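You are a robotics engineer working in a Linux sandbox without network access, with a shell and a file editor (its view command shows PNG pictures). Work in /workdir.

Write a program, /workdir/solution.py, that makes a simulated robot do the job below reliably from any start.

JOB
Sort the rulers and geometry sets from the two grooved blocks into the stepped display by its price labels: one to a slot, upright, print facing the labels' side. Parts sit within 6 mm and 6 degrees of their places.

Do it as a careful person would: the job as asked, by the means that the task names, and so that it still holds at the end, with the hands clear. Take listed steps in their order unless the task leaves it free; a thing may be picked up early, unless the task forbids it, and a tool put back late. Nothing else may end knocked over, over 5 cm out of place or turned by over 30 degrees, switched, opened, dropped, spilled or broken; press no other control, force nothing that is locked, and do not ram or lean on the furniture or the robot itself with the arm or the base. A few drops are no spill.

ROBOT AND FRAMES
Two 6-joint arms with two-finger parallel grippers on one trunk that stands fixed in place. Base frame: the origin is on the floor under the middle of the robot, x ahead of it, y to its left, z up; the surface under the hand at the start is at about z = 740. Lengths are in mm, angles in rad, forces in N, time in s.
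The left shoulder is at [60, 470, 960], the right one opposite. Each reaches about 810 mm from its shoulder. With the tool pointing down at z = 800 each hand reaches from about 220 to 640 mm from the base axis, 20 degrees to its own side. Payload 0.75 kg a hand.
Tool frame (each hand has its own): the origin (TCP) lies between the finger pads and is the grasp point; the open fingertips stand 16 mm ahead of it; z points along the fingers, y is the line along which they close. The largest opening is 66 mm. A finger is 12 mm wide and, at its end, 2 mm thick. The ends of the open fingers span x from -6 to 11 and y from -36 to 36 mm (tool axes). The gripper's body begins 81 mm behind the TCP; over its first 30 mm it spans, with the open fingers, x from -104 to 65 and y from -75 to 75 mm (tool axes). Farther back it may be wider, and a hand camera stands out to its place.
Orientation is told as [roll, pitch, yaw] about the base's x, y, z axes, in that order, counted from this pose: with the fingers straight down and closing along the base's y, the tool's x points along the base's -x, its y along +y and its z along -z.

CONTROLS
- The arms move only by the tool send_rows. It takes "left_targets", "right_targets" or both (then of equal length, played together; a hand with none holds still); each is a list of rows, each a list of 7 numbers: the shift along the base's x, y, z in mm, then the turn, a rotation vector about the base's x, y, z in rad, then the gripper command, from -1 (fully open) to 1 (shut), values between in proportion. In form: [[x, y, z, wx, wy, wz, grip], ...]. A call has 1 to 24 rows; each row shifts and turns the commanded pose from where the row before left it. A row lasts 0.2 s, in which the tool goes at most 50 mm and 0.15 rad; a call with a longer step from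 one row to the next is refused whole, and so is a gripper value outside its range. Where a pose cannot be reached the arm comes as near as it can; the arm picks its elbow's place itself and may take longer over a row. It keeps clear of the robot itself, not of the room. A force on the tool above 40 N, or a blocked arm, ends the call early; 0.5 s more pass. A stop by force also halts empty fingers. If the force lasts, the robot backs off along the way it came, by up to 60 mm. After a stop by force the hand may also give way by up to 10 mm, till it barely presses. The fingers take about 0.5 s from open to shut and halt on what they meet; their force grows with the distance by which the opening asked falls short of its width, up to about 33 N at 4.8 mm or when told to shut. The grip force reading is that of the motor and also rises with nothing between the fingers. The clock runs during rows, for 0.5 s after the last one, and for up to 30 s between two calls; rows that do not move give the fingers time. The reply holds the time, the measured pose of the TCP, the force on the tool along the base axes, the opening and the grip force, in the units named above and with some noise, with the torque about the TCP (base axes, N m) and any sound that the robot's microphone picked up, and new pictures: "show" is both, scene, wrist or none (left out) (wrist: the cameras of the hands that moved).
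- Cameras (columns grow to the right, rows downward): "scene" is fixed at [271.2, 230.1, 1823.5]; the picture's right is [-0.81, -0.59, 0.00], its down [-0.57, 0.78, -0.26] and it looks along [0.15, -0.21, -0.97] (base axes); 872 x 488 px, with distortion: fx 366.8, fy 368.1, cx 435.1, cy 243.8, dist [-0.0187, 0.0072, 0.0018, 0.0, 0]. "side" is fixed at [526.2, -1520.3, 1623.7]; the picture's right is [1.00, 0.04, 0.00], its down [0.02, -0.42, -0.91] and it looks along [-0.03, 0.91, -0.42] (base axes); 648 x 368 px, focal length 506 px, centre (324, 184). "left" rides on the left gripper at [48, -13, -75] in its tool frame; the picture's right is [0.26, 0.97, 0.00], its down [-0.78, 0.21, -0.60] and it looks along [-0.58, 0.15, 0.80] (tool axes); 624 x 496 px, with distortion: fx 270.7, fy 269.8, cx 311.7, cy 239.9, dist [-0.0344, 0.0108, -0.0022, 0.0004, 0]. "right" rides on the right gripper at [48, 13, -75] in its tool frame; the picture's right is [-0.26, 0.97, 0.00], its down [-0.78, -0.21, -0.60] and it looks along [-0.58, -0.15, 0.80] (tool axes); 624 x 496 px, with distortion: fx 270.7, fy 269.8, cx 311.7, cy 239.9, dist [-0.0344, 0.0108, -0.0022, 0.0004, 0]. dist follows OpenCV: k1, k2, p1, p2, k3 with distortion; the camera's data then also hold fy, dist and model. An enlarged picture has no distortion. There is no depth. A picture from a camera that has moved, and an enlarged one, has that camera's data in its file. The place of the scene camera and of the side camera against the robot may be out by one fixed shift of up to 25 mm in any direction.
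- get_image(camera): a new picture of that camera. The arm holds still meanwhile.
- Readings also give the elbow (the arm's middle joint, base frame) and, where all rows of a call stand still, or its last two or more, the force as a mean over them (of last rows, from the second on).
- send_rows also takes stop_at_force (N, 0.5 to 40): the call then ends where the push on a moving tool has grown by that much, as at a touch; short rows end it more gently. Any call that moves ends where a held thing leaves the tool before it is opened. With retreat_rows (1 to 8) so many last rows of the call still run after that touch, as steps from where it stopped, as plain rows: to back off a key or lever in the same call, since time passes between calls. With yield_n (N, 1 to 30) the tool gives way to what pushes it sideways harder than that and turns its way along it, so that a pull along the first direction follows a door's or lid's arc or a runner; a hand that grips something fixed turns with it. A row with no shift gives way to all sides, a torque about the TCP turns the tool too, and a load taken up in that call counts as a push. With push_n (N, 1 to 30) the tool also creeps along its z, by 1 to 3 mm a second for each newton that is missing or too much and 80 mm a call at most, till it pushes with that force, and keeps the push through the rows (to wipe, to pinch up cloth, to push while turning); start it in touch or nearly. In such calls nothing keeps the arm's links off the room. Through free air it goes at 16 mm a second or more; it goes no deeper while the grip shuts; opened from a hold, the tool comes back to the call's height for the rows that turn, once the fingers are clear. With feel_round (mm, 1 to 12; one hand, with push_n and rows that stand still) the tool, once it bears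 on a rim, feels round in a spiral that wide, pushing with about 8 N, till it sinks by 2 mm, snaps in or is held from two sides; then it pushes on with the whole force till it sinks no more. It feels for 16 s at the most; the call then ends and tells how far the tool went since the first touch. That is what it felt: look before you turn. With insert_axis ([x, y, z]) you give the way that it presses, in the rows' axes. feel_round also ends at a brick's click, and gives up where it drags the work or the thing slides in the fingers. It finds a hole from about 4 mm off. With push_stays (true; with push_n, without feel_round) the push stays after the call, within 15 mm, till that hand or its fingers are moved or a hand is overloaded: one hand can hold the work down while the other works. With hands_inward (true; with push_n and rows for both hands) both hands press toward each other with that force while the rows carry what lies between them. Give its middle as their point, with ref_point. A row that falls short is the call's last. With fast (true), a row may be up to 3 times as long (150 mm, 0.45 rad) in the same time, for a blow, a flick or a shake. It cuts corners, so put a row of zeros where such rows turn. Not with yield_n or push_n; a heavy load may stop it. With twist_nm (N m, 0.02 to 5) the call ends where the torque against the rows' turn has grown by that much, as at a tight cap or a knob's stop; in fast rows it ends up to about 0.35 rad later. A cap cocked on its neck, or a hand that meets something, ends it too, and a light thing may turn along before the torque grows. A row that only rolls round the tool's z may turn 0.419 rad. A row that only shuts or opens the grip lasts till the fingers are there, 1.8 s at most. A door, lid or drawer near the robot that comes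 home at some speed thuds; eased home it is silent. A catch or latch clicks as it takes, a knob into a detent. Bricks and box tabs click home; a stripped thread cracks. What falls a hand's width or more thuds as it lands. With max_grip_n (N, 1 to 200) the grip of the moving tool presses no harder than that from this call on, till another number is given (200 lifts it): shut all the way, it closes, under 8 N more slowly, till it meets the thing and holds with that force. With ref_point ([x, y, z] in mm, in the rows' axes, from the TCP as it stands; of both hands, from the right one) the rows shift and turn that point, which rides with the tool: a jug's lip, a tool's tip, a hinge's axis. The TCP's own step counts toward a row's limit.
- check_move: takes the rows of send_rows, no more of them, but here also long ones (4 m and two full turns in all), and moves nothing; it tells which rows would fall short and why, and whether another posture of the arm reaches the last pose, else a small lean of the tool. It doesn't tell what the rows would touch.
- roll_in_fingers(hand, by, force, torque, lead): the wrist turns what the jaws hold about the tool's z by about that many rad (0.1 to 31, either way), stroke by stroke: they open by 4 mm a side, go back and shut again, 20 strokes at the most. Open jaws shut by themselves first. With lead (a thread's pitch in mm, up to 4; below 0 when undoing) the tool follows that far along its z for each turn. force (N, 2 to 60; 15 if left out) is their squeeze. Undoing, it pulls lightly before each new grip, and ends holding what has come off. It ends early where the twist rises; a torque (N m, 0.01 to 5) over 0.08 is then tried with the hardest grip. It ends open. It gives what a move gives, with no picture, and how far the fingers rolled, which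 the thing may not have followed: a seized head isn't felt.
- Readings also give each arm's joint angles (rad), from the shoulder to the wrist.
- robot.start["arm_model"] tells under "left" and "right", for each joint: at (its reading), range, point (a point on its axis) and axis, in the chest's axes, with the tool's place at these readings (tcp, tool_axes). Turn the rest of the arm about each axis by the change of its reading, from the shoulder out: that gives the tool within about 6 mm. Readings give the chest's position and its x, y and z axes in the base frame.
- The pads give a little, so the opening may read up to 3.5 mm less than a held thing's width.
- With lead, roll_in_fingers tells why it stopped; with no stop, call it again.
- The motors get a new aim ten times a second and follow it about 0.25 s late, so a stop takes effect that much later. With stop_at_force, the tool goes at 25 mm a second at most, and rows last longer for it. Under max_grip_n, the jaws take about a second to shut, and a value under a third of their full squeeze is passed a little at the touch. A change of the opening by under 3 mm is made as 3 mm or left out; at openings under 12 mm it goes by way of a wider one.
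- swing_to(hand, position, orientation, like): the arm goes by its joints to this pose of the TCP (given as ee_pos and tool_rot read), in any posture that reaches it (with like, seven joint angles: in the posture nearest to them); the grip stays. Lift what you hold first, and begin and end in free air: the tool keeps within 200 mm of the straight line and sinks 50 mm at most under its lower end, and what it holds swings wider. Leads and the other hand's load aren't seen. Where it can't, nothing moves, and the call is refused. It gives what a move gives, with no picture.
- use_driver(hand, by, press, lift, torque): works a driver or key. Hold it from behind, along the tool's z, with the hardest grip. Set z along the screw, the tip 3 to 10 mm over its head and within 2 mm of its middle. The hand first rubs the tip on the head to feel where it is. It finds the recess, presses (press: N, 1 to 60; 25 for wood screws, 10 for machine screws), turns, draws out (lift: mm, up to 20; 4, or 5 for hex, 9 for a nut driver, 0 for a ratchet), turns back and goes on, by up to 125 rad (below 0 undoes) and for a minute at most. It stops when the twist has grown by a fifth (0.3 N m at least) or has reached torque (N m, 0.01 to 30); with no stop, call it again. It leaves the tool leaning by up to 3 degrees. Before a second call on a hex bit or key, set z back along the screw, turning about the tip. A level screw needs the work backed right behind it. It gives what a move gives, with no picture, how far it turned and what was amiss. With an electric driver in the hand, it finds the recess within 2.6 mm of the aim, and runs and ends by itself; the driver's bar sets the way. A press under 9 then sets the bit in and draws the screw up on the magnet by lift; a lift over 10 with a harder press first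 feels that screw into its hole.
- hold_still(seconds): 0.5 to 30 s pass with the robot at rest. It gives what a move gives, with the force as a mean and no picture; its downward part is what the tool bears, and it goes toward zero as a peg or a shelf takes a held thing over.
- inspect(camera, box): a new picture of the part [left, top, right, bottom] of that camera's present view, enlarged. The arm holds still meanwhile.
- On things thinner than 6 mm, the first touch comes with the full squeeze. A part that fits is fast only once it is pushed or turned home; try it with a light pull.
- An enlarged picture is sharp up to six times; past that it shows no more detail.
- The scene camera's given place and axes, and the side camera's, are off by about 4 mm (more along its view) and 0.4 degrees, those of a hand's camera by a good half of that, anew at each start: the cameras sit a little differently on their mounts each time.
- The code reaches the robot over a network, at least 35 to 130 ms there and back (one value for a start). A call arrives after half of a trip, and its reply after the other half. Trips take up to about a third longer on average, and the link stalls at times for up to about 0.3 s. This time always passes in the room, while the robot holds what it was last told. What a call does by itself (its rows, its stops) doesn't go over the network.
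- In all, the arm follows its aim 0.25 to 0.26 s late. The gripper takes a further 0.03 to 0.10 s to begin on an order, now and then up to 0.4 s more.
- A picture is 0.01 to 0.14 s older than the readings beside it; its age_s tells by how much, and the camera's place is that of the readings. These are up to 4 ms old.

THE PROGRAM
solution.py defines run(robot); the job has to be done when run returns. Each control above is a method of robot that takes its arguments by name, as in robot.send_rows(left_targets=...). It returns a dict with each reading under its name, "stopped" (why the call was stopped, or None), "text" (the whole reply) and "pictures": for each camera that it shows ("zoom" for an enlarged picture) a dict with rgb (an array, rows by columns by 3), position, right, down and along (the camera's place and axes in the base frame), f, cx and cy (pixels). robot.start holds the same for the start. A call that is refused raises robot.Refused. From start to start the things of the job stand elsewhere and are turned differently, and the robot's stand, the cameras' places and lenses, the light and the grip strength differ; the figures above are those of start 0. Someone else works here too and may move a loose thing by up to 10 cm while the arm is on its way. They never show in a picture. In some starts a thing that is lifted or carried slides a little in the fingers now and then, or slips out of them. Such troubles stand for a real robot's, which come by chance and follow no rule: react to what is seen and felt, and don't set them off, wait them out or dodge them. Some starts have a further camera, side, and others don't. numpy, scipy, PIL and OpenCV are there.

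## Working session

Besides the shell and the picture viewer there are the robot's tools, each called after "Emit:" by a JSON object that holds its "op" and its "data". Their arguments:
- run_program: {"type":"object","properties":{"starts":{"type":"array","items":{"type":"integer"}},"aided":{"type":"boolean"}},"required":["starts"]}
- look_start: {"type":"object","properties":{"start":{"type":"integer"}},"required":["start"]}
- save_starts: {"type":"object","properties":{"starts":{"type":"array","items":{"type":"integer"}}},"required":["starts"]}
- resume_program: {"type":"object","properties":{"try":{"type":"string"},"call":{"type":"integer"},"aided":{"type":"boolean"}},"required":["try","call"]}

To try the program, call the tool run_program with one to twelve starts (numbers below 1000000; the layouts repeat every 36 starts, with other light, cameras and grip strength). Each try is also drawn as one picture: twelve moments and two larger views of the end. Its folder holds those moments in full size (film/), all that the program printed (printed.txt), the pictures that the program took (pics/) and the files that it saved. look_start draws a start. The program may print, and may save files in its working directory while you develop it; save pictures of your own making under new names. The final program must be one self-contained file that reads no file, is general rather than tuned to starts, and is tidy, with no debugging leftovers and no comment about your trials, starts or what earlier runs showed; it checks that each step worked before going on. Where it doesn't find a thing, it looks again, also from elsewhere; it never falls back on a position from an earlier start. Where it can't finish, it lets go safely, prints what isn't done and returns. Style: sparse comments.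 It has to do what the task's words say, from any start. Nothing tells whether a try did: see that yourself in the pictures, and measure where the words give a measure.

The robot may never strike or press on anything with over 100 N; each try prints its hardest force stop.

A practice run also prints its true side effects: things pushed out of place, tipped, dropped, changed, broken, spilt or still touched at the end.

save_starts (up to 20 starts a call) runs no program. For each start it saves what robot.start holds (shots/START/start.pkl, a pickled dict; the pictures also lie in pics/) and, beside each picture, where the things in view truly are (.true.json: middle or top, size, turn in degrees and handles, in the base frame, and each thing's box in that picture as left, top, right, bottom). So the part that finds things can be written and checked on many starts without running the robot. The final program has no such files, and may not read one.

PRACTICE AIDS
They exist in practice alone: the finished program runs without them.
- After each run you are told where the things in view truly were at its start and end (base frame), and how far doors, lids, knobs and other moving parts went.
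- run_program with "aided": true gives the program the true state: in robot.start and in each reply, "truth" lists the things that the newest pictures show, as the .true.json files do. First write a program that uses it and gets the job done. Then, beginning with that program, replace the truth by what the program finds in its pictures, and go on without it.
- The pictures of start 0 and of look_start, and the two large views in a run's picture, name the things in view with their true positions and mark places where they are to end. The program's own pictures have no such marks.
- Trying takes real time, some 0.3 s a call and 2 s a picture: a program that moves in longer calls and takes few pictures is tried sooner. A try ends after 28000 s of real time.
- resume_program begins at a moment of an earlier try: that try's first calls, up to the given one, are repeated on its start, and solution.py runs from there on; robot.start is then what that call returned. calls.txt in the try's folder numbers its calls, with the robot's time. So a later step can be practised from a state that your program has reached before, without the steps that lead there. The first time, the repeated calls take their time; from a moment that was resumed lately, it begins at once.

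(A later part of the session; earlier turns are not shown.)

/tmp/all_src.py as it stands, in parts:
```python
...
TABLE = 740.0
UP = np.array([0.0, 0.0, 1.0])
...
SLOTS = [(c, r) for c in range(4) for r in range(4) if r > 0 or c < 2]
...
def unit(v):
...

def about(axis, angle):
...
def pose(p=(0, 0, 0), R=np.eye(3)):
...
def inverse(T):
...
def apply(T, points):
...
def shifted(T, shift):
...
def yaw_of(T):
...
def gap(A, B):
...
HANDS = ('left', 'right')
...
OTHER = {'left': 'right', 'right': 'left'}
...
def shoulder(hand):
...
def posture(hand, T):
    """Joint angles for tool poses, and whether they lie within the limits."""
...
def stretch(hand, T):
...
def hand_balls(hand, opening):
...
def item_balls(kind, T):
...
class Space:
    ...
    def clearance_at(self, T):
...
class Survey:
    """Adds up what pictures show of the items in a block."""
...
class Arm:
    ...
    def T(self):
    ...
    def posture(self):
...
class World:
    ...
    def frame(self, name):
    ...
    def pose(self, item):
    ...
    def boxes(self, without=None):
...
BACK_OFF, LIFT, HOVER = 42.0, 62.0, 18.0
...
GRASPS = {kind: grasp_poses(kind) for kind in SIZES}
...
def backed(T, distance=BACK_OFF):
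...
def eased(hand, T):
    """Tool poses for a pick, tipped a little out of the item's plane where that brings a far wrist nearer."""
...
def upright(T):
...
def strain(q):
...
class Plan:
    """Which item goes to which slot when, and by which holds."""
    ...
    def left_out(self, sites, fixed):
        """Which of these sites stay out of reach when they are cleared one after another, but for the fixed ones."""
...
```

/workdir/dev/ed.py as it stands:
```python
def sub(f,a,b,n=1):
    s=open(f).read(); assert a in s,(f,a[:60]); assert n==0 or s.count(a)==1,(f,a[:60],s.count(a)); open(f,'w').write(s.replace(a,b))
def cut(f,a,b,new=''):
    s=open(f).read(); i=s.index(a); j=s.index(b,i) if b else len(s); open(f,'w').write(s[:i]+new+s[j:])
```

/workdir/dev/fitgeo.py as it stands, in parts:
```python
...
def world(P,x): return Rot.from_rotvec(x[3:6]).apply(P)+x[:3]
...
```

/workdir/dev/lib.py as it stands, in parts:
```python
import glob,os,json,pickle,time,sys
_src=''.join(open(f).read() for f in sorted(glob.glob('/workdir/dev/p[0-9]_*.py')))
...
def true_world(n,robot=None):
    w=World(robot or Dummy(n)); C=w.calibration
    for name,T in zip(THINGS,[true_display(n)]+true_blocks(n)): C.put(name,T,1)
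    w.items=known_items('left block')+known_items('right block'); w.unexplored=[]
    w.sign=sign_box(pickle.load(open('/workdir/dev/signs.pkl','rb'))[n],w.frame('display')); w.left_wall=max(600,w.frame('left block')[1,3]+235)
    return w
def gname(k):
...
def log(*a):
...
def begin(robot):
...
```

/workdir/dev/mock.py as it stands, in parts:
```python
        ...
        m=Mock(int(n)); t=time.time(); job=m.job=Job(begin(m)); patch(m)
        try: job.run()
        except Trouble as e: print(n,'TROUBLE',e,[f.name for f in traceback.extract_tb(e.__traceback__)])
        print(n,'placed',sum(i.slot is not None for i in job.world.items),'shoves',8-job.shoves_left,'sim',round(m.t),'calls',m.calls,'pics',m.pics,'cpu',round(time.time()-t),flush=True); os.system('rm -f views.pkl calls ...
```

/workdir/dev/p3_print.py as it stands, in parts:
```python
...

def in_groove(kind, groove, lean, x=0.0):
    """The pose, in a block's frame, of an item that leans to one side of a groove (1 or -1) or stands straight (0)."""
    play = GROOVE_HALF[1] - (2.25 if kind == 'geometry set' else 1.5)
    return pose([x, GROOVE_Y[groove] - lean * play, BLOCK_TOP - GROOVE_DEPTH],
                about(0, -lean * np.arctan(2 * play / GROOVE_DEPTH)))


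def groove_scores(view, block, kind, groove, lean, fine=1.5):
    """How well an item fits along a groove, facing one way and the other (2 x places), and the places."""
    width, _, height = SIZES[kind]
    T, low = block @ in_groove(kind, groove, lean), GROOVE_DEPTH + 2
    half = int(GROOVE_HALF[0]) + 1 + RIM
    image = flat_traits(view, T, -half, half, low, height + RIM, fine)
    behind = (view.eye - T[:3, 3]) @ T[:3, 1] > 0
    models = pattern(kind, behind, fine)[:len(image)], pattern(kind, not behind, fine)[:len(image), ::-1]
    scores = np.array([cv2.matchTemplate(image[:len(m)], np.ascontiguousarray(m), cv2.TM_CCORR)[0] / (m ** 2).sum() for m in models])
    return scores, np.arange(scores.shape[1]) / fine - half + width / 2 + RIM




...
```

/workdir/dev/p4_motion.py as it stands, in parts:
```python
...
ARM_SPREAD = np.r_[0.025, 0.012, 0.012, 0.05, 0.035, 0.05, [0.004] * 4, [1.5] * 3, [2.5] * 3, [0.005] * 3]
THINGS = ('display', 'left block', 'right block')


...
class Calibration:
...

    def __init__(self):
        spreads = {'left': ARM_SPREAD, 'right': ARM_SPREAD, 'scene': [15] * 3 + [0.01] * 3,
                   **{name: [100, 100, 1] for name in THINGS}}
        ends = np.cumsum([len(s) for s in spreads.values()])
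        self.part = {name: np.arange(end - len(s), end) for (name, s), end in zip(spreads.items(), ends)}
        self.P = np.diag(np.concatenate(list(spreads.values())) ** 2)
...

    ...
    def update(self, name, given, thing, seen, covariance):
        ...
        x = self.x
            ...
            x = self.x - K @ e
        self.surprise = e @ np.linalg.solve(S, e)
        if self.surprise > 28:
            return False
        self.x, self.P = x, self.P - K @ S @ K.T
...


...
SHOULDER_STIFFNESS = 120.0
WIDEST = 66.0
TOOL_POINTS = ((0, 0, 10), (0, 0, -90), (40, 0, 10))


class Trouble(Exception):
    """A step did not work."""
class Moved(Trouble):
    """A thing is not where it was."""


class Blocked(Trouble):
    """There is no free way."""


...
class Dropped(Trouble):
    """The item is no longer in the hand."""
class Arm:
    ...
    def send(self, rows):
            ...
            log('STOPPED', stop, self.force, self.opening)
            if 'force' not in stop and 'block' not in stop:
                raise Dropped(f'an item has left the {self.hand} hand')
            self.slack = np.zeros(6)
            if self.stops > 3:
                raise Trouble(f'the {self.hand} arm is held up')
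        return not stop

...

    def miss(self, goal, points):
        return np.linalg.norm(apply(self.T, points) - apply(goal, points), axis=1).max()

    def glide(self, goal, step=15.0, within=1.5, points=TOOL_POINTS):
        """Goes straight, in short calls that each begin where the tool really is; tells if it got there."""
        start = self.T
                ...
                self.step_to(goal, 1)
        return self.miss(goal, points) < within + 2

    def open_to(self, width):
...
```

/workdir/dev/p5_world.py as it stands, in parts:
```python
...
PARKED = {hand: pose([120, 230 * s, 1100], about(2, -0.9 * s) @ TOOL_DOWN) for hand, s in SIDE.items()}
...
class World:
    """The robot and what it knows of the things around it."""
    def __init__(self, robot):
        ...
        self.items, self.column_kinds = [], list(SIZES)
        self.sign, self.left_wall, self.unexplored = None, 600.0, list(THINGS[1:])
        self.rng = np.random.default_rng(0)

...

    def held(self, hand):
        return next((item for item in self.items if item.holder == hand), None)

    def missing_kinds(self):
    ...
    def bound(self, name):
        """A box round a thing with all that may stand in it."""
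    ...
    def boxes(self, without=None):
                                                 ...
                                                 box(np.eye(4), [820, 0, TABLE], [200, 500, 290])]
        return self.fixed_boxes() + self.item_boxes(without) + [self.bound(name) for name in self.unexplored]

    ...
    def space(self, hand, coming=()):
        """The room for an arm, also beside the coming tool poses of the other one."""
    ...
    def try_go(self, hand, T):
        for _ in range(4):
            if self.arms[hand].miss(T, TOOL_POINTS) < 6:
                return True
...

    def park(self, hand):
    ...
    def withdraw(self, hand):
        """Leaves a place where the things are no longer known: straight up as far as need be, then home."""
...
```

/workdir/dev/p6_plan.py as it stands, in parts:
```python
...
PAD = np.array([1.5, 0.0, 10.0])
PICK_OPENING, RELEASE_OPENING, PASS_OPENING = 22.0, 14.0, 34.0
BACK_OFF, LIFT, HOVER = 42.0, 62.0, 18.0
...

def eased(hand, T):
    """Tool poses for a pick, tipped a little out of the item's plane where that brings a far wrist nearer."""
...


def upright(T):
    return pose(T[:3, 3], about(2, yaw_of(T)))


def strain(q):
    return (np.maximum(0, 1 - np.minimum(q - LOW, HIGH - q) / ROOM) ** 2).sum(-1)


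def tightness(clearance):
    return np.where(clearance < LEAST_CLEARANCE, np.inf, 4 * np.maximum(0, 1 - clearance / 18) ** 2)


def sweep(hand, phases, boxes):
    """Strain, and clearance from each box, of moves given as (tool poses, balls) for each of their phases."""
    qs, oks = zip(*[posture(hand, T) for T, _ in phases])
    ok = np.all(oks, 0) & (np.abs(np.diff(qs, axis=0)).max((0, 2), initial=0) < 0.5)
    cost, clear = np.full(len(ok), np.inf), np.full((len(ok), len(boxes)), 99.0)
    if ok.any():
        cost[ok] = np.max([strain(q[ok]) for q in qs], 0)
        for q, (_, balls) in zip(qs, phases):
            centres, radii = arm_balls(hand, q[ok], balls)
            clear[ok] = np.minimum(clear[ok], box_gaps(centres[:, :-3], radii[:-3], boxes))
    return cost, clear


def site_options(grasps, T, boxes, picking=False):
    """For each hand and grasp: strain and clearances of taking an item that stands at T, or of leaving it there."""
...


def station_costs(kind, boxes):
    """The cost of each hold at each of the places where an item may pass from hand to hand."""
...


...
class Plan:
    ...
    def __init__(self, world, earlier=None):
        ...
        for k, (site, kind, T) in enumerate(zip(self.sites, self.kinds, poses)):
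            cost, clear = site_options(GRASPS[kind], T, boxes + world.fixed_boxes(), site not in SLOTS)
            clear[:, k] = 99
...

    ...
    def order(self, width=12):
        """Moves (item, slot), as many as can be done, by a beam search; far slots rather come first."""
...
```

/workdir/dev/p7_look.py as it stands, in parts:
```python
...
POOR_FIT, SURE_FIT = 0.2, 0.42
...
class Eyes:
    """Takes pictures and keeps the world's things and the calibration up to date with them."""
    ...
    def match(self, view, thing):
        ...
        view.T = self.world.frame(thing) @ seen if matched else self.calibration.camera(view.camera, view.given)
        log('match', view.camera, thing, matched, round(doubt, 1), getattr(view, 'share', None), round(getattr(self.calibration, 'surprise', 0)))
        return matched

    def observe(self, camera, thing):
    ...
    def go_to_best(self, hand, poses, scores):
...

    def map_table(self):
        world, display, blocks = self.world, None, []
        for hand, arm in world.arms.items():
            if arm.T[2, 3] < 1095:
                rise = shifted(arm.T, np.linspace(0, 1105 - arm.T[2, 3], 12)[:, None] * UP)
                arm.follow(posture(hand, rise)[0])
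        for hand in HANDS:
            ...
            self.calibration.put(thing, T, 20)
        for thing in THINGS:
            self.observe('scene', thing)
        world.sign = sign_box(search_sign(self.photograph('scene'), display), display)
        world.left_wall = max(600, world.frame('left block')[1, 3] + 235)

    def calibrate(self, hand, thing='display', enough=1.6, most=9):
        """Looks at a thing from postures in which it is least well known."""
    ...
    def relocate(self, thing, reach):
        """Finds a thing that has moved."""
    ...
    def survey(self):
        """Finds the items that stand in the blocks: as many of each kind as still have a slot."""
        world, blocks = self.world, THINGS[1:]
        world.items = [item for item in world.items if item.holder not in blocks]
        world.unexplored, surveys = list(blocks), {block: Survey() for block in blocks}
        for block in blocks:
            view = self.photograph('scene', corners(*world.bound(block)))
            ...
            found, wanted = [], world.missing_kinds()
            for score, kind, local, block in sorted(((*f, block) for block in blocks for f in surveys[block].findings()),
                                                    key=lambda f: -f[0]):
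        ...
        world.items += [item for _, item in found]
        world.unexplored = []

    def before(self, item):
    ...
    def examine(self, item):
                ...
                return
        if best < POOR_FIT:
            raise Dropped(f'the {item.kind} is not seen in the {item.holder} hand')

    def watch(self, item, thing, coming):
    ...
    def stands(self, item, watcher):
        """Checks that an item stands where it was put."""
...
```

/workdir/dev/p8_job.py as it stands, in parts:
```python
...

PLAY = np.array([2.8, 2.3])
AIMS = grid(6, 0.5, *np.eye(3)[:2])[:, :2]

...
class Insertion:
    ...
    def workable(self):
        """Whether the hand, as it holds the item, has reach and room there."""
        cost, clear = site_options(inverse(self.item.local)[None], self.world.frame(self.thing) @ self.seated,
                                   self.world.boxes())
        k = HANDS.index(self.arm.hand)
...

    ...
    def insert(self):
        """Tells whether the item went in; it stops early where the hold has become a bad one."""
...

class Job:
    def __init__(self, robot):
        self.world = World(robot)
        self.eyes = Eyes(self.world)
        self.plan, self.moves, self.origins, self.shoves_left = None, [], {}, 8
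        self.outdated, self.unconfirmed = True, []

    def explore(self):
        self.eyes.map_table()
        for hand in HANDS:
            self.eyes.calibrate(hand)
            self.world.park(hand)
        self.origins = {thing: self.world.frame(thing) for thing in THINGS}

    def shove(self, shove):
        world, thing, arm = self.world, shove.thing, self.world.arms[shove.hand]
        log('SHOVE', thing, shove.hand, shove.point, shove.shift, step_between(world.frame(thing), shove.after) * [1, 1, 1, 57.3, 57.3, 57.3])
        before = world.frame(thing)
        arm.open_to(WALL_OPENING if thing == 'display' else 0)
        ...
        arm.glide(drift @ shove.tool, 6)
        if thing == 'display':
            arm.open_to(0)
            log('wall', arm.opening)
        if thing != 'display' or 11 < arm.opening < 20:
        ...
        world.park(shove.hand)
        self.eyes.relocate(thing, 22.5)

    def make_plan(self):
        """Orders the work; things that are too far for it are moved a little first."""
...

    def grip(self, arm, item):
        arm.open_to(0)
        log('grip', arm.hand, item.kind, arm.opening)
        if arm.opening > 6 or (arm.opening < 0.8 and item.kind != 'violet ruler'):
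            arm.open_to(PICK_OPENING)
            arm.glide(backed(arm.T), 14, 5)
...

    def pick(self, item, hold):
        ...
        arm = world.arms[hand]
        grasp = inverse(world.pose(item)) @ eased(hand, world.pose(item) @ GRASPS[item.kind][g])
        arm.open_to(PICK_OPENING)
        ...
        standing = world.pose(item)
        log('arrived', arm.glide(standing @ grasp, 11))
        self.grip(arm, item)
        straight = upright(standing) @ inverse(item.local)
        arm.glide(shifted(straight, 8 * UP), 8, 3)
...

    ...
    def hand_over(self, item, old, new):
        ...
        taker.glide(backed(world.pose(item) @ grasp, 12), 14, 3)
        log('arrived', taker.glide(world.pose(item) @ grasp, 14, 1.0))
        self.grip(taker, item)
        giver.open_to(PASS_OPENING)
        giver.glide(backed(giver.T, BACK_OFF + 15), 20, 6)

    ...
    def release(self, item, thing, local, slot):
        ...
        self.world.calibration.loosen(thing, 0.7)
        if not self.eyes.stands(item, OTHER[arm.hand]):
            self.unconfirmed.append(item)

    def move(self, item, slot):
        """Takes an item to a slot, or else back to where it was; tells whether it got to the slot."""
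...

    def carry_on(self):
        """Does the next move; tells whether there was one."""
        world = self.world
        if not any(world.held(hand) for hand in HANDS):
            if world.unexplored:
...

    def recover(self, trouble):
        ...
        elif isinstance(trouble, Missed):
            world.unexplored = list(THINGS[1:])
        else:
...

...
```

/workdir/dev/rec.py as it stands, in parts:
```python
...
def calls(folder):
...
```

```bash
cd /workdir/dev; cat > t34.py <<'E'
from lib import *
def nm(P,k): return (P.kinds[k][0]+(str(P.sites[k][1]) if k>=14 else f'#{k}')) if k<28 else 'fixed'
for s in map(int,sys.argv[1:]):
    w=true_world(s); P=Plan(w); items=np.arange(14)
    for k in P.left_out(items,np.zeros(14,bool)):
        it=P.sites[k]; T=w.pose(it); h=it.holder.split()[0]; G=GRASPS[it.kind]; A=eased(h,T@G)
        at=stretch(h,A); bk=stretch(h,backed(A)); up=stretch(h,shifted(upright(T)@G,LIFT*UP)); u0=stretch(h,upright(T)@G)
        print(s,k,it.kind,it.holder,it.local[:2,3])
        for j in np.flatnonzero(np.maximum.reduce([at,bk,up,u0])<600):
            a=j+len(G)*HANDS.index(h)
            print('   ',gname(a),round(at[j]),round(bk[j]),round(u0[j]),round(up[j]),'strain',P.strain[k,a].round(1),posture(h,A[j])[0],posture(h,upright(T)@G[j])[0],P.clear[k,a].min().round(),nm(P,P.clear[k,a].argmin()))
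E
OMP_NUM_THREADS=1 python t34.py 19 
```

```text
19 0 long ruler left block [20.5 76.5]
    L-90/-18 574 582 585 589 strain 0.8 [-0.24  1.03  0.85  1.51  1.73 -1.81] [-0.23  1.1   0.72  1.49  1.87 -1.83] -32.0 fixed
    L-90/-18f 573 582 585 589 strain 0.8 [-0.24  1.04  0.85  1.51  1.73  1.33] [-0.23  1.11  0.72  1.49  1.87  1.3 ] -32.0 fixed
    L-75/-18 579 589 586 596 strain 1.0 [-0.22  0.97  0.79  1.27  1.68 -1.76] [-0.22  1.02  0.7   1.26  1.81 -1.8 ] -23.0 fixed
    L-75/-18f 579 589 586 596 strain 1.0 [-0.22  0.97  0.79  1.27  1.68  1.38] [-0.22  1.02  0.71  1.26  1.81  1.34] -24.0 fixed
    L-90/-55 571 580 586 586 strain 1.3 [-0.24  1.09  0.87  1.5   1.72 -1.89] [-0.23  1.17  0.71  1.48  1.86 -1.89] -33.0 fixed
    L-90/-55f 571 580 586 586 strain 1.3 [-0.24  1.09  0.87  1.49  1.72  1.25] [-0.23  1.18  0.71  1.47  1.86  1.24] -33.0 fixed
    L-90/-95 572 580 589 585 strain inf [-0.24  1.16  0.87  1.48  1.72 -1.96] [-0.23  1.26  0.67  1.46  1.86 -1.94] 91.0 fixed
    L-90/-95f 572 580 590 585 strain inf [-0.24  1.16  0.87  1.48  1.72  1.18] [-0.23  1.27  0.66  1.46  1.86  1.2 ] 91.0 fixed
    L-75/-55 573 582 584 590 strain 0.6 [-0.22  1.    0.85  1.26  1.65 -1.85] [-0.22  1.06  0.74  1.24  1.78 -1.88] -23.0 fixed
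    L-75/-55f 573 582 584 589 strain 0.6 [-0.23  1.01  0.86  1.26  1.65  1.29] [-0.22  1.07  0.74  1.24  1.78  1.26] -24.0 fixed
    L-75/-95 570 578 583 585 strain 0.8 [-0.23  1.06  0.89  1.26  1.63 -1.93] [-0.22  1.13  0.74  1.23  1.76 -1.94] -24.0 fixed
    L-75/-95f 570 578 583 585 strain 0.8 [-0.23  1.06  0.89  1.26  1.63  1.21] [-0.22  1.13  0.74  1.23  1.76  1.19] -24.0 fixed
19 2 violet ruler left block [-60.   76.5]
    L45/-18 577 587 580 596 strain 0.9 [ 0.26  0.87  0.81 -0.78  1.54 -1.42] [ 0.26  0.88  0.78 -0.77  1.64 -1.37] -12.0 l#0
    L45/-18f 578 587 580 596 strain 0.9 [ 0.25  0.86  0.81 -0.78  1.55  1.72] [ 0.26  0.88  0.78 -0.77  1.64  1.77] -15.0 l#0
    L60/-18 574 583 580 591 strain 0.6 [ 0.32  0.92  0.85 -1.03  1.58 -1.34] [ 0.32  0.96  0.78 -1.01  1.7  -1.3 ] -22.0 l#0
    L60/-18f 574 583 580 592 strain 0.6 [ 0.31  0.92  0.85 -1.03  1.58  1.79] [ 0.31  0.96  0.78 -1.01  1.7   1.84] -22.0 l#0
    L75/-18 571 579 582 587 strain 0.5 [ 0.35  1.    0.88 -1.26  1.64 -1.28] [ 0.35  1.06  0.76 -1.24  1.77 -1.25] -22.0 l#0
    L75/-18f 571 579 582 587 strain 0.5 [ 0.35  0.99  0.88 -1.27  1.64  1.86] [ 0.35  1.05  0.76 -1.24  1.77  1.89] -22.0 l#0
    L90/-18 570 578 584 584 strain 1.2 [ 0.37  1.09  0.89 -1.5   1.71 -1.24] [ 0.36  1.16  0.73 -1.47  1.85 -1.23] -22.0 s#1
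    L90/-18f 570 578 584 584 strain 1.1 [ 0.37  1.08  0.89 -1.5   1.71  1.9 ] [ 0.36  1.16  0.74 -1.48  1.85  1.91] -22.0 s#1
    L75/-55 570 578 581 583 strain 0.6 [ 0.35  1.06  0.89 -1.26  1.63 -1.21] [ 0.35  1.12  0.77 -1.23  1.75 -1.19] -22.0 l#0
    L75/-55f 570 578 581 583 strain 0.6 [ 0.35  1.05  0.89 -1.26  1.63  1.92] [ 0.35  1.11  0.77 -1.23  1.75  1.95] -22.0 l#0
    L75/-95 571 578 584 581 strain inf [ 0.36  1.13  0.88 -1.25  1.61 -1.15] [ 0.35  1.2   0.74 -1.22  1.73 -1.14] 91.0 fixed
    L75/-95f 571 578 583 581 strain inf [ 0.35  1.13  0.88 -1.25  1.61  1.99] [ 0.35  1.19  0.74 -1.22  1.73  2.  ] 91.0 fixed
    L90/-55 570 578 587 583 strain inf [ 0.37  1.15  0.89 -1.49  1.71 -1.18] [ 0.36  1.25  0.69 -1.46  1.84 -1.19] 91.0 fixed
    L90/-55f 570 578 587 583 strain inf [ 0.37  1.15  0.89 -1.49  1.71  1.96] [ 0.36  1.24  0.7  -1.46  1.84  1.95] 91.0 fixed
    L90/-95 573 581 593 585 strain inf [ 0.37  1.23  0.86 -1.48  1.7  -1.12] [ 0.36  1.36  0.6  -1.46  1.84 -1.16] 91.0 fixed
    L90/-95f 572 580 593 585 strain inf [ 0.37  1.23  0.86 -1.48  1.7   2.02] [ 0.36  1.35  0.61 -1.46  1.84  1.98] 91.0 fixed
19 7 long ruler right block [-61.3  76.5]
    R75/-95 581 584 596 598 strain inf [0.09 1.12 0.77 1.31 1.51 1.3 ] [0.09 1.23 0.55 1.28 1.67 1.33] 91.0 fixed
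    R75/-95f 581 584 596 598 strain inf [ 0.09  1.11  0.77  1.31  1.51 -1.83] [ 0.09  1.22  0.55  1.28  1.66 -1.81] 91.0 fixed
    R90/-55 582 584 598 598 strain inf [0.08 1.15 0.76 1.55 1.59 1.31] [0.08 1.27 0.52 1.53 1.73 1.35] 91.0 fixed
    R90/-55f 582 584 598 598 strain inf [ 0.08  1.14  0.76  1.55  1.59 -1.82] [ 0.08  1.26  0.52  1.54  1.73 -1.78] 91.0 fixed
19 12 geometry set right block [34.7 77. ]
```

```bash
cd /workdir/dev; python - <<'E'
from ed import *
f='p6_plan.py'
cut(f,'def eased(hand, T):','def strain(q)','''def upright(T):
    return pose(T[:3, 3], about(2, yaw_of(T)))


def easing(hand, tool, hinge, most):
    """A small turn about a hinge's x axis that brings the wrist nearer where it would be too far."""
    wrist = backed(tool, HAND_LENGTH)[..., :3, 3]
    gain = (np.cross(hinge[..., :3, 0], wrist - hinge[..., :3, 3]) * unit(wrist - shoulder(hand))).sum(-1)
    angle = np.maximum(stretch(hand, tool) - 582, 0) * gain / (gain ** 2 + 60 ** 2)
    return hinge @ pose(R=about(0, -np.clip(angle, -most, most))) @ inverse(hinge)


def taking(hand, T, grasps):
    """Tool poses that take an item which stands in a groove at T."""
    at = T @ grasps
    return easing(hand, backed(at), at @ pose(PAD), 0.15) @ at


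def drawing(hand, kind, T, grasps):
    """Tool poses from which it is drawn straight up, within its play in the groove."""
    at, hinge = upright(T) @ grasps, upright(T) @ pose(GROOVE_DEPTH / 2 * UP)
    return easing(hand, shifted(at, LIFT * UP), hinge, 0.8 * most_lean(kind)) @ at


''')
cut(f,'def site_options(','def station_costs','''def site_options(kind, grasps, T, boxes, picking=False):
    """For each hand and grasp: strain and clearances of taking an item that stands at T, or of leaving it there."""
    results = []
    for hand in HANDS:
        at, straight = (taking(hand, T, grasps), drawing(hand, kind, T, grasps)) if picking else [T @ grasps] * 2
        fingers = hand_balls(hand, PICK_OPENING if picking else RELEASE_OPENING)
        near = [(backed(at, d), fingers) for d in (BACK_OFF, BACK_OFF / 2, 0)]
        lift = [(shifted(straight, z * UP), hand_balls(hand, 3)) for z in (5, LIFT / 2, LIFT)]
        results.append(sweep(hand, near + lift, boxes))
    return tuple(np.concatenate(part) for part in zip(*results))


''')
sub(f,"site_options(GRASPS[kind], T,","site_options(kind, GRASPS[kind], T,")
f='p3_print.py'
cut(f,'def in_groove(','def groove_scores','''def most_lean(kind):
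    return (2 * GROOVE_HALF[1] - (4.5 if kind == 'geometry set' else 3.0)) / GROOVE_DEPTH


def in_groove(kind, groove, lean, x=0.0):
    """The pose, in a block's frame, of an item that leans to one side of a groove (1 or -1) or stands straight (0)."""
    angle = lean * most_lean(kind)
    return pose([x, GROOVE_Y[groove] - angle * GROOVE_DEPTH / 2, BLOCK_TOP - GROOVE_DEPTH], about(0, -angle))


''')
f='p8_job.py'
sub(f,"""site_options(inverse(self.item.local)[None], self.world.frame(self.thing) @ self.seated,
                                   self.world.boxes())""","""site_options(self.item.kind, inverse(self.item.local)[None],
                                   self.world.frame(self.thing) @ self.seated, self.world.boxes())""")
sub(f,"eased(hand, world.pose(item) @ GRASPS[item.kind][g])","taking(hand, world.pose(item), GRASPS[item.kind][g])")
sub(f,"straight = upright(standing) @ inverse(item.local)","straight = drawing(hand, item.kind, standing, inverse(item.local))")
E
time (echo 19 0 1 2 3 6 8 11 14 15 | tr ' ' '\n' | OMP_NUM_THREADS=1 OPENBLAS_NUM_THREADS=1 xargs -P2 -n1 python t30.py)
```

```text
0 4 3 ['display'] | d74L 40mm 15d ->0
1 4 2 ['display'] | d54R 41mm 10d ->0
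2 4 1 ['display'] | d74L 39mm 16d ->0
19 23 3 ['left block', 'right block'] | r74R 39mm 19d ->1 | l74L 39mm 19d ->1 | d54L 40mm 10d ->1 NONE
3 8 4 ['display'] | d74L 39mm 16d ->0
6 5 2 ['right block'] | r74R 39mm 19d ->0
8 3 3 ['display'] | d54L 40mm 10d ->0
11 4 2 ['display'] | d54L 40mm 10d ->0
14 3 5 ['display'] | d74L 40mm 15d ->0
15 4 2 ['display'] | d74L 34mm 16d ->0
real	0m48.110s
user	1m26.460s
sys	0m4.587s
```

```bash
cd /workdir/dev; cat > t34.py <<'E'
from lib import *
def nm(P,k): return (P.kinds[k][0]+(str(P.sites[k][1]) if k>=14 else f'#{k}')) if k<28 else 'fixed'
for s in map(int,sys.argv[1:]):
    w=true_world(s); P=Plan(w); items=np.arange(14); print(w.sign)
    for k in P.left_out(items,np.zeros(14,bool)):
        it=P.sites[k]; T=w.pose(it); h=it.holder.split()[0]; G=GRASPS[it.kind]; A=taking(h,T,G); D=drawing(h,it.kind,T,G)
        at=stretch(h,A); bk=stretch(h,backed(A)); up=stretch(h,shifted(D,LIFT*UP)); u0=stretch(h,D)
        print(s,k,it.kind,it.holder,it.local[:2,3])
        for j in np.flatnonzero(np.maximum.reduce([at,bk,up,u0])<612)[::2]:
            a=j+len(G)*HANDS.index(h)
            print('   ',gname(a),round(at[j]),round(bk[j]),round(u0[j]),round(up[j]),'strain',P.strain[k,a].round(1),P.clear[k,a].min().round(),nm(P,P.clear[k,a].argmin()),P.clear[k,a,-1].round())
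E
OMP_NUM_THREADS=1 python t34.py 19 
```

```text
(array([[  0.96,   0.02,   0.29, 769.44],
       [ -0.02,   1.  ,  -0.01,  83.34],
       [ -0.29,   0.  ,   0.96, 856.86],
       [  0.  ,   0.  ,   0.  ,   1.  ]]), array([100., 218., 150.]))
19 0 long ruler left block [20.5 76.5]
    L-90/-18 575 583 580 584 strain 0.6 -32.0 fixed -32.0
    L-75/-18 577 586 575 585 strain 0.4 -23.0 fixed -23.0
    L-60/-18 583 593 571 586 strain 0.6 -6.0 l#3 2.0
    L-45/-18 588 600 568 588 strain inf 91.0 fixed 91.0
    L-30/-18 594 606 569 593 strain inf 91.0 fixed 91.0
    L-15/-18 599 611 571 597 strain inf 91.0 fixed 91.0
    L90/-18 597 610 599 603 strain inf 91.0 fixed 91.0
    L-90/-55 574 583 583 583 strain 1.1 -33.0 fixed -33.0
    L-90/-95 574 583 587 583 strain inf 91.0 fixed 91.0
    L-75/-55 574 583 578 584 strain 0.4 -24.0 fixed -24.0
    L-75/-95 574 583 581 583 strain 0.7 -24.0 fixed -24.0
    L75/-55 596 609 595 601 strain inf 91.0 fixed 91.0
    L75/-95 593 605 598 599 strain inf 91.0 fixed 91.0
    L90/-55 595 608 602 602 strain inf 91.0 fixed 91.0
    L90/-95 596 608 608 604 strain inf 91.0 fixed 91.0
19 7 long ruler right block [-61.3  76.5]
    R60/-18 598 603 584 598 strain inf 91.0 fixed 91.0
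    R75/-18 590 593 583 592 strain 0.8 -18.0 g#12 86.0
    R90/-18 583 586 584 588 strain 0.7 -22.0 l#9 51.0
    R75/-55 584 587 582 588 strain 0.5 -22.0 l#9 49.0
    R75/-95 581 584 585 587 strain 0.9 -22.0 l#9 9.0
    R90/-55 581 584 588 587 strain 1.3 -22.0 g#12 14.0
    R90/-95 581 584 594 589 strain inf 91.0 fixed 91.0
19 12 geometry set right block [34.7 77. ]
```

```bash
cd /workdir/dev; sed -i 's/at @ pose(PAD), 0.15) @ at/at @ pose(PAD), 0.2) @ at/' p6_plan.py
time (echo 19 0 1 2 3 6 8 11 14 15 | tr ' ' '\n' | OMP_NUM_THREADS=1 OPENBLAS_NUM_THREADS=1 xargs -P2 -n1 python t30.py); for k in 1 2 3; do echo 19 3 6 14 | tr ' ' '\n' | SEED=$k OMP_NUM_THREADS=1 OPENBLAS_NUM_THREADS=1 xargs -P2 -n1 python t30.py; done
```

```text
0 4 3 ['display'] | d74L 40mm 15d ->0
19 6 2 ['right block'] | r74R 39mm 19d ->0
1 4 2 ['display'] | d54R 41mm 10d ->0
2 5 1 ['display'] | d74L 39mm 16d ->0
3 8 4 ['display'] | d74L 39mm 16d ->0
6 4 2 ['right block'] | r74R 39mm 19d ->0
8 5 3 ['display'] | d54L 40mm 10d ->0
11 4 2 ['display'] | d54L 40mm 10d ->0
14 4 5 ['display'] | d74L 40mm 15d ->0
15 5 2 ['display'] | d74L 34mm 16d ->0
19 5 2 ['right block'] | r74R 39mm 19d ->0
3 11 4 ['display'] | d74L 39mm 16d ->0
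6 6 2 ['right block'] | r74R 39mm 19d ->0
14 5 5 ['display'] | d74L 40mm 15d ->0
19 3 2 ['right block'] | r74R 39mm 19d ->0
6 4 2 ['right block'] | r74R 39mm 19d ->0
3 13 4 ['display'] | d74L 39mm 16d ->0
14 4 5 ['display'] | d74L 40mm 15d ->0
19 4 2 ['right block'] | r74R 39mm 19d ->0
3 12 4 ['display'] | d74L 39mm 16d ->1 | d30L 40mm 21d ->0
6 6 2 ['right block'] | r74R 39mm 19d ->0
14 4 5 ['display'] | d74L 40mm 15d ->0
real	0m41.810s
user	1m15.155s
sys	0m5.186s
```

```bash
cd /workdir/dev; ls ../runs/016_start4; grep -h ' stands' ../runs/016_*/log.txt | awk '{print $3}' | sort -n | head -20 | tr '\n' ' '; echo; grep -h ' grip ' ../runs/016_*/log.txt | awk '{print $4,$5,$6}' | sort | uniq -c; cat > t35.py <<'E'
from lib import *
from rec import calls
# end state of a run against the slots
def end_state(folder):
    C=calls(folder); t=[c[3]['truth'] for c in C if c[3].get('truth')]
    last={}
    return t[-1]
for f in sys.argv[1:]:
    t=end_state(f); t=t['things'] if isinstance(t,dict) else t
    for x in t: print(x['name'],x['centre'],x.get('yaw'),x.get('tilt'))
E
python t35.py ../runs/016_start4
```

```text
calls.pkl
calls.txt
film
film.png
log.txt
pics
printed.txt
solution.py
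views.pkl
0.09 0.1 0.11 0.11 0.11 0.13 0.13 0.14 0.14 0.15 0.18 0.19 0.2 0.24 0.25 0.25 0.26 0.29 0.29 0.3 
      6 geometry set 3.0
     18 geometry set 3.1
      6 geometry set 3.2
     21 long ruler 1.5
      4 long ruler 1.6
      3 long ruler 1.7
      9 long ruler 1.8
      1 long ruler 2.0
     20 short ruler 1.5
      7 short ruler 1.6
     12 short ruler 1.8
     17 violet ruler 0.0
      2 violet ruler 0.2
      1 violet ruler 0.3
      3 violet ruler 1.5
      2 violet ruler 1.6
      2 violet ruler 1.8
stepped display [455.0, -30.0, 788.0] 166.0 0
long ruler [574.0, -126.0, 911.0] 166.0 90
short ruler [500.0, -109.0, 886.0] 166.0 88
long ruler [596.0, -45.0, 881.0] 165.0 90
short ruler [532.0, 16.0, 841.0] 165.0 90
violet ruler [427.0, -88.0, 892.0] 166.0 90
geometry set [338.0, -22.0, 884.0] 166.0 90
long ruler [584.0, -85.0, 896.0] 166.0 90
short ruler [511.0, -66.0, 871.0] 166.0 90
violet ruler [449.0, -7.0, 862.0] 166.0 90
geometry set [326.0, -62.0, 899.0] 166.0 90
long ruler [606.0, -3.0, 866.0] 165.0 90
short ruler [521.0, -25.0, 856.0] 166.0 90
violet ruler [438.0, -46.0, 877.0] 166.0 91
geometry set [347.0, 20.0, 869.0] 165.0 90
```

```bash
cd /workdir/dev; grep -h arrived ../runs/01[56]_*/log.txt | awk '{print $3}' | sort | uniq -c; grep -B8 'arrived False' ../runs/016_*/log.txt | cut -c1-170 | head -60; grep -h -A3 ' stands 0.\(0\|1[0-5]\)' ../runs/016_*/log.txt | grep -v drive | cut -c1-150 | head -40
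```

```text
     10 False
    160 True
../runs/016_start0/log.txt-132 drive left 2 [ 0.8 -0.  -0.7] [-5.  2. -1.  6. -0. -5.] 19 24
../runs/016_start0/log.txt-133 drive left 2 [ 1.4  0.7 -0.1] [-3. -1.  2. -1. -0.  4.] 21 23
../runs/016_start0/log.txt-134 drive left 2 [ 1.2  0.9 -0.9] [-4. -1.  3.  0. -1.  3.] 22 21
../runs/016_start0/log.txt-135 drive left 2 [ 1.6  2.2 -0.3] [-6. -3.  3.  3.  4. -0.] 22 20
../runs/016_start0/log.txt-136 drive left 1 [ 1.7  0.6 -2.6] [-7.  4.  3.  4. -0. -6.] 22 20
../runs/016_start0/log.txt-137 drive left 1 [-1.6  0.1  1.1] [ 4. -6.  4. -1. -4.  8.] -19 -18
../runs/016_start0/log.txt-138 drive left 1 [-0.2 -1.9  0.4] [ 1.  6. -8. -0.  2.  3.] 19 18
../runs/016_start0/log.txt-139 drive left 1 [ 0.8 -0.2  3.4] [-0. -4. -4. -4. -0.  3.] -19 -16
../runs/016_start0/log.txt:139 arrived False
--
../runs/016_start0/log.txt-826 drive right 2 [-0.1 -1.2 -3.1] [-3.  3.  5.  2. -2. -5.] -7 -13
../runs/016_start0/log.txt-827 drive right 2 [-0.1 -1.4 -0. ] [-3. -2.  3. -0. -2. -0.] -19 -21
../runs/016_start0/log.txt-828 drive right 2 [-0.4 -0.8 -2.4] [ -2.  -3.  12.   1. -11.   6.] 13 15
../runs/016_start0/log.txt-829 drive right 2 [-1.1 -0.7 -1. ] [ 1. -1.  5. -4.  0.  6.] 19 27
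../runs/016_start0/log.txt-830 drive right 1 [-0.4 -1.5 -1.5] [-3.  1.  3.  1.  0. -7.] 22 25
../runs/016_start0/log.txt-831 drive right 1 [ 1.  -0.  -1.2] [-1.  1.  1.  1. -7. -4.] 5 1
../runs/016_start0/log.txt-832 drive right 1 [ 1.3 -0.   3.3] [ 1. -5. -2. -5. -5.  6.] -19 -25
../runs/016_start0/log.txt-833 drive right 1 [-1.2 -3.4 -0. ] [-6. -5.  8.  0.  0. -4.] 19 18
../runs/016_start0/log.txt:833 arrived False
--
../runs/016_start0/log.txt-1035 drive right 2 [-0.8  1.8  1.4] [ 7. -2. -3.  3. -7. -7.] 11 11
../runs/016_start0/log.txt-1036 drive right 2 [-0.1  1.2 -2.9] [ 4.  5.  5.  5.  3. -5.] 19 15
../runs/016_start0/log.txt-1037 drive right 2 [ 1.6  0.5 -1. ] [ 0.  5. -2.  3. -1.  1.] 19 17
../runs/016_start0/log.txt-1038 drive right 2 [ 2.1  1.6 -1.2] [ 2.  8. -5.  4. -3. -1.] 19 16
../runs/016_start0/log.txt-1039 drive right 1 [1.1 1.  1.7] [ 2.  3. -8.  2. -4.  2.] -19 -15
../runs/016_start0/log.txt-1040 drive right 1 [-0.8 -1.1  3.5] [-2. -6. -3. -2. -3.  0.] -19 -14
../runs/016_start0/log.txt-1041 drive right 1 [-0.6  0.8 -1. ] [ 2.  3.  0. -0.  5. -6.] 19 18
../runs/016_start0/log.txt-1042 drive right 1 [-1.3 -0.6  2.7] [ 2. -6.  2.  7. -2. -1.] -19 -21
../runs/016_start0/log.txt:1042 arrived False
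--
../runs/016_start16/log.txt-196 drive left 2 [-0.7 -0.6  0.8] [ 3. -1.  1.  5. -3. -8.] 21 22
../runs/016_start16/log.txt-197 drive left 2 [-0.9 -1.   1. ] [ 4.  0. -2.  3. -4. -4.] 22 22
../runs/016_start16/log.txt-198 drive left 2 [-0.9 -1.3 -0.2] [  2.   5. -10.  -8.   1.   8.] 22 23
../runs/016_start16/log.txt-199 drive left 2 [-1.1 -0.4  2.6] [  2.   5. -16.  -4.  -0.   5.] 20 25
../runs/016_start16/log.txt-200 drive left 1 [-1.9  0.3  4.5] [  2.   3. -18.  -4.  -1.   7.] -19 -26
../runs/016_start16/log.txt-201 drive left 1 [-1.1  0.2 -0.5] [ 1. -6. 11.  1. -0. -6.] -23 -25
../runs/016_start16/log.txt-202 drive left 1 [-0.3 -0.7 -3.1] [  2.  -4.  16.   2.  -0. -10.] 19 24
../runs/016_start16/log.txt-203 drive left 1 [ 0.9 -0.5 -3. ] [-1. -1.  7. -4.  0.  5.] 24 25
../runs/016_start16/log.txt:203 arrived False
--
../runs/016_start16/log.txt-338 drive left 1 [-0.6 -0.1  0.3] [ 1. -1.  1.  3. -0. -4.] 3 6
../runs/016_start16/log.txt-339 drive left 2 [-1.2  0.1 -1.4] [ 1. -1.  4. -0.  2. -2.] 19 22
../runs/016_start16/log.txt-340 drive left 2 [-0.2  0.4 -0.1] [-1.  0. -1. -3.  4.  2.] 21 28
../runs/016_start16/log.txt-341 drive left 2 [ 0.5 -0.4 -1. ] [  2.  -0.   0. -11.  -7.  10.] 22 23
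../runs/016_start16/log.txt-342 drive left 1 [ 1.  -0.7  0.3] [  1.  -0.   1.   0. -10.   1.] 23 27
../runs/016_start16/log.txt-343 drive left 1 [ 0.4 -0.2  1.3] [ -0.  -0.  -1.   5.  -3. -10.] 24 20
../runs/016_start16/log.txt-344 drive left 1 [-1.1 -0.1 -3.2] [-1.  6. -3. -3. 14.  9.] 22 19
../runs/016_start16/log.txt-345 drive left 1 [-1.4 -1.5 -2.6] [ 4.  4.  0. -2. -1.  8.] -19 -17
../runs/016_start16/log.txt:345 arrived False
--
../runs/016_start16/log.txt-611 drive left 2 [-0.2 -0.4 -0.7] [ 3. -2.  2. -3. -7. -1.] 19 17
../runs/016_start16/log.txt-612 drive left 2 [-0.4 -0.3 -0.2] [ 3. -2.  2. -2. -5. -1.] 19 20
../runs/016_start16/log.txt-613 drive left 2 [-0.4 -1.  -1.3] [ 2.  3.  3.  6. -2. -3.] 21 20
../runs/016_start16/log.txt-614 drive left 2 [-1.3 -0.9  0. ] [ 3.  0.  2.  4. -2.  0.] 19 18
../runs/016_start16/log.txt-615 drive left 1 [-0.8 -0.8 -0.3] [ 3.  1.  1.  3. -2. -2.] 16 13
../runs/016_start16/log.txt-616 drive left 1 [-0.4 -0.5 -0.9] [ 3.  0.  1. -3. -4.  3.] 1 -2
../runs/016_start16/log.txt-617 drive left 1 [ 0.9  0.4 -0.7] [-3.  1.  0. -1.  1. -1.] -4 -6
../runs/016_start16/log.txt-618 drive left 1 [-0.5  0.2  3. ] [ 0. -7. -1.  2. -1.  7.] -19 -13
../runs/016_start16/log.txt:618 arrived False
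--
961 stands 0.13 [2.5 2. ] 0.9
961 MOVE long ruler 9 (0, 3) ['R75/-18f']
--
1167 stands 0.13 [1.5 0. ] 0.6
1167 MOVE geometry set 5 (3, 3) ['L-45/-18', 'R75/-18']
--
1241 stands 0.09 [-3.  1.] 0.1
1242 face left 596 -0.79 0.5
1243 stands 0.1 [-2.5  2. ] 0.1
--
1245 stands 0.14 [1. 2.] 0.2
--
395 stands 0.11 [-0.5  1.5] 0.2
396 face left 481 -0.77 0.5
397 stands 0.11 [6.  1.1] 1.4
398 face left 484 -0.81 0.42
399 stands 0.11 [1.  1.5] 0.4
400 face left 537 -0.8 0.5
400 MOVE violet ruler 2 (2, 3) ['R45/-18']
--
703 stands 0.15 [-0.   1.5] 0.4
703 MOVE long ruler 2 (0, 3) ['R75/-18f']
--
792 stands 0.14 [1.  1.5] 0.4
792 MOVE short ruler 11 (1, 3) ['R30/-18f']
```

```bash
cd /workdir/dev; python - <<'E'
from ed import *
f='p4_motion.py'
sub(f,'''    def __init__(self):
        spreads = {'left\'''','''    def __init__(self):
        self.reset()

    def reset(self):
        spreads = {'left\'''')
sub(f,'''        self.surprise = e @ np.linalg.solve(S, e)
        if self.surprise > 28:
''','''        log('surprise', round(e @ np.linalg.solve(S, e)))
        if e @ np.linalg.solve(S, e) > 28:
''')
sub(f,'''            if 'force' not in stop and 'block' not in stop:
                raise Dropped(f'an item has left the {self.hand} hand')
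            self.slack = np.zeros(6)
''','''            self.slack = np.zeros(6)
            if 'force' not in stop and 'block' not in stop:
                raise Dropped(f'what the {self.hand} hand held has left it')
''')
sub(f,'''    def miss(self, goal, points):''','''    def miss(self, goal, points=TOOL_POINTS):''')
sub(f,'''each begin where the tool really is; tells if it got there."""''','''each begin where the tool really is."""''')
sub(f,'''        return self.miss(goal, points) < within + 2
''','')
f='p5_world.py'
sub(f,"miss(T, TOOL_POINTS)","miss(T)")
sub(f,'''    def held(self, hand):
        return next((item for item in self.items if item.holder == hand), None)
''','''    def held(self, *hands):
        return next((item for item in self.items if item.holder in hands), None)

    def empty_slots(self):
        return [slot for slot in SLOTS if all(item.slot != slot for item in self.items)]
''')
f='p7_look.py'
sub(f,", getattr(view, 'share', None), round(getattr(self.calibration, 'surprise', 0)))",", getattr(view, 'share', None))")
sub(f,'''    def map_table(self):
        world, display, blocks = self.world, None, []
''','''    def map_table(self):
        """Finds the display, the blocks and the sign; gives the things that the fixed camera shows well."""
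        world, display, blocks = self.world, None, []
        world.sign = None
        self.calibration.reset()
''')
sub(f,'''        for thing in THINGS:
            self.observe('scene', thing)
''','''        shown = [thing for thing in THINGS if self.observe('scene', thing)]
''')
sub(f,'''world.frame('left block')[1, 3] + 235)
''','''world.frame('left block')[1, 3] + 235)
        return shown
''')
sub(f,'''        if best < POOR_FIT:
            raise Dropped(f'the {item.kind} is not seen in the {item.holder} hand')
''','''        if best < POOR_FIT and self.world.arms[item.holder].opening < THINNEST:
            raise Dropped(f'the {item.kind} is not in the {item.holder} hand')
''')
f='p4_motion.py'
sub(f,"WIDEST = 66.0\n","WIDEST = 66.0\n# The opening shows any item but the violet ruler.\nTHINNEST = 0.8\n")
f='p8_job.py'
cut(f,'class Job:','    def shove(self, shove):','''class Job:
    def __init__(self, robot):
        self.world = World(robot)
        self.eyes = Eyes(self.world)
        self.plan, self.moves, self.outdated = None, [], True
        self.origins, self.astray, self.unconfirmed = {}, [], []
        self.shoves_left, self.searches_left = 8, 2

    def explore(self):
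        shown = self.eyes.map_table()
        for hand in HANDS:
            self.eyes.calibrate(hand)
            self.world.park(hand)
        if 'display' in shown and not self.eyes.observe('scene', 'display'):
            raise Trouble('the display has moved while the arms were measured against it')
        self.origins = {thing: self.world.frame(thing) for thing in THINGS}

''')
sub(f,'''        if thing == 'display':
            arm.open_to(0)
''','''        self.astray.append(thing)
        if thing == 'display':
            arm.open_to(0)
''')
sub(f,'''        self.eyes.relocate(thing, 22.5)
''','''        self.eyes.relocate(thing, 22.5)
        self.astray.remove(thing)
''')
sub(f,'''    def grip(self, arm, item):
        arm.open_to(0)
        log('grip', arm.hand, item.kind, arm.opening)
        if arm.opening > 6 or (arm.opening < 0.8 and item.kind != 'violet ruler'):
''','''    def grip(self, arm, item, goal):
        log('arrived', arm.miss(goal))
        if arm.miss(goal) < 9:
            arm.open_to(0)
        log('grip', arm.hand, item.kind, arm.opening)
        if arm.opening > 6 or (arm.opening < THINNEST and item.kind != 'violet ruler'):
''')
sub(f,'''        log('arrived', arm.glide(standing @ grasp, 11))
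        self.grip(arm, item)
''','''        arm.glide(standing @ grasp, 11)
        self.grip(arm, item, standing @ grasp)
''')
sub(f,'''        log('arrived', taker.glide(world.pose(item) @ grasp, 14, 1.0))
        self.grip(taker, item)
''','''        taker.glide(world.pose(item) @ grasp, 14, 1.0)
        self.grip(taker, item, world.pose(item) @ grasp)
''')
cut(f,'    def carry_on(self):',None,'''    def back_out(self):
        for hand, arm in self.world.arms.items():
            if not self.world.held(hand):
                arm.open_to(PICK_OPENING)
        for hand in sorted(HANDS, key=lambda hand: self.world.held(hand) is not None):
            self.world.withdraw(hand)

    def find_again(self, thing):
        before = self.world.frame(thing)
        self.eyes.relocate(thing, 112.5)
        if gap(before, self.world.frame(thing))[0] > 20:
            self.origins[thing] = self.world.frame(thing) @ inverse(before) @ self.origins[thing]
        self.astray.remove(thing)

    def note(self, trouble):
        """Marks what is no longer known after a trouble."""
        world, item = self.world, self.world.held(*HANDS)
        log('TROUBLE', repr(trouble), traceback.format_exc() if not isinstance(trouble, Trouble) else '')
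        self.outdated = True
        if isinstance(trouble, Moved) and trouble.thing not in self.astray:
            self.astray.append(trouble.thing)
        if isinstance(trouble, Dropped) and item:
            world.items.remove(item)
        if isinstance(trouble, (Dropped, Missed)):
            world.stale = True

    def carry_on(self):
        """Brings what is known up to date and does the next move; tells whether there is more to try."""
        world = self.world
        if not self.origins:
            self.explore()
        for thing in list(self.astray):
            self.find_again(thing)
        if world.held(*HANDS):
            self.plan = Plan(world)
        else:
            if world.stale:
                self.eyes.survey()
            if self.outdated:
                self.make_plan()
                self.outdated = False
        if self.moves:
            self.moves = self.moves[1:] if self.move(*self.moves[0]) else self.plan.order()
            return True
        self.searches_left -= 1
        self.outdated = world.stale = True
        return bool(world.empty_slots()) and self.searches_left >= 0

    def work(self):
        troubles, shaken = 0, False
        for _ in range(5 * len(SLOTS)):
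            try:
                if shaken:
                    self.back_out()
                shaken = False
                if not self.carry_on():
                    return
            except Exception as trouble:
                self.note(trouble)
                troubles, shaken = troubles + 1, True
                if troubles > MOST_TROUBLES:
                    print('Giving up:', trouble)
                    return

    def lay_down(self, item):
        """Lets go of an item as low over a free part of the table as the hand can get."""
        world, arm, count = self.world, self.world.arms[item.holder], 6000
        T = pose(world.rng.uniform([380, -500, 0], [620, 500, 0], (count, 3)), Rotation.random(count, world.rng).as_matrix())
        heights = apply(T, item_balls(item.kind, item.local)[:, :3])[..., 2]
        T = shifted(T, (TABLE + 14 - heights.min(1))[:, None] * UP)
        free = world.space(arm.hand).clearance_at(T) > 9
        self.eyes.go_to_best(arm.hand, T[free], -np.ptp(heights[free], axis=1))
        arm.open_to(PASS_OPENING)
        world.items.remove(item)
        arm.glide(backed(arm.T), 14, 5)
        print(f'Not done: one {item.kind} was left on the table.')

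    def finish(self):
        """Frees the hands, takes them away and tells what is not done."""
        world = self.world
        try:
            if world.held(*HANDS):
                self.lay_down(world.held(*HANDS))
            for hand in HANDS:
                if not world.try_go(hand, PARKED[hand]):
                    world.withdraw(hand)
        except Exception as trouble:
            print('Not done: the hands are not back at rest:', trouble)
        for column, step in world.empty_slots():
            print(f'Not done: no {world.column_kinds[column]} in step {step + 1} of its column.')
        for item in self.unconfirmed:
            print(f'Not seen again after it was put in: the {item.kind} in step {item.slot[1] + 1}.')
        print(f'{len(SLOTS) - len(world.empty_slots())} of {len(SLOTS)} slots are filled.')


def run(robot):
    job = Job(robot)
    job.work()
    job.finish()
''')
sub(f,"PLAY = np.array([2.8, 2.3])\n","MOST_TROUBLES = 14\nPLAY = np.array([2.8, 2.3])\n")
sub(f,"        if not self.eyes.stands(item, OTHER[arm.hand]):\n","        if not self.eyes.stands(item, OTHER[arm.hand]) and slot:\n")
f='p4_motion.py'
sub(f,'''    """A thing is not where it was."""
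''','''    """A thing is not where it was."""

    def __init__(self, thing):
        super().__init__(f'the {thing} is not where it was')
        self.thing = thing
''')
f='p5_world.py'
sub(f,"        self.sign, self.left_wall, self.unexplored = None, 600.0, list(THINGS[1:])\n","        self.sign, self.left_wall = None, 600.0\n        # Whether it has to be found out anew what stands in the blocks.\n        self.stale = True\n")
sub(f,"[self.bound(name) for name in self.unexplored]","[self.bound(name) for name in BLOCKS if self.stale]")
sub('p4_motion.py',"THINGS = ('display', 'left block', 'right block')\n","BLOCKS = ('left block', 'right block')\nTHINGS = ('display', *BLOCKS)\n")
f='p7_look.py'
sub(f,"        world, blocks = self.world, THINGS[1:]\n","        world = self.world\n")
sub(f,"item.holder not in blocks]","item.holder not in BLOCKS]")
sub(f,"        world.unexplored, surveys = list(blocks), {block: Survey() for block in blocks}\n        for block in blocks:","        surveys = {block: Survey() for block in BLOCKS}\n        for block in BLOCKS:")
sub(f,"for block in blocks for f in","for block in BLOCKS for f in")
sub(f,"        world.unexplored = []\n","        world.stale = False\n")
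sub('p6_plan.py',"THINGS[1:]","BLOCKS")
sub('lib.py',"w.unexplored=[]","w.stale=False")
sub('lib.py',"import glob,os,json,pickle,time,sys","import glob,os,json,pickle,time,sys,traceback")
sub('mock.py',"        try: job.run()\n        except Trouble as e: print(n,'TROUBLE',e,[f.name for f in traceback.extract_tb(e.__traceback__)])\n","        job.work(); job.finish(); os.system('grep -A12 TROUBLE log.txt | grep -v drive | head -30')\n")
E
grep -n "unexplored\|THINGS\[1:\]" p*.py
cat > stub_job.txt <<'E'
import sys; sys.path.insert(0,'/workdir/dev')
import lib
def run(robot): lib.run(lib.begin(robot))
E
cp stub_job.txt ../solution.py; ./pm.sh 19 6
```

```text
14 of 14 slots are filled.
19 placed 14 shoves 1 sim 1431 calls 677 pics 134 cpu 29
14 of 14 slots are filled.
6 placed 14 shoves 1 sim 1466 calls 706 pics 138 cpu 29
```

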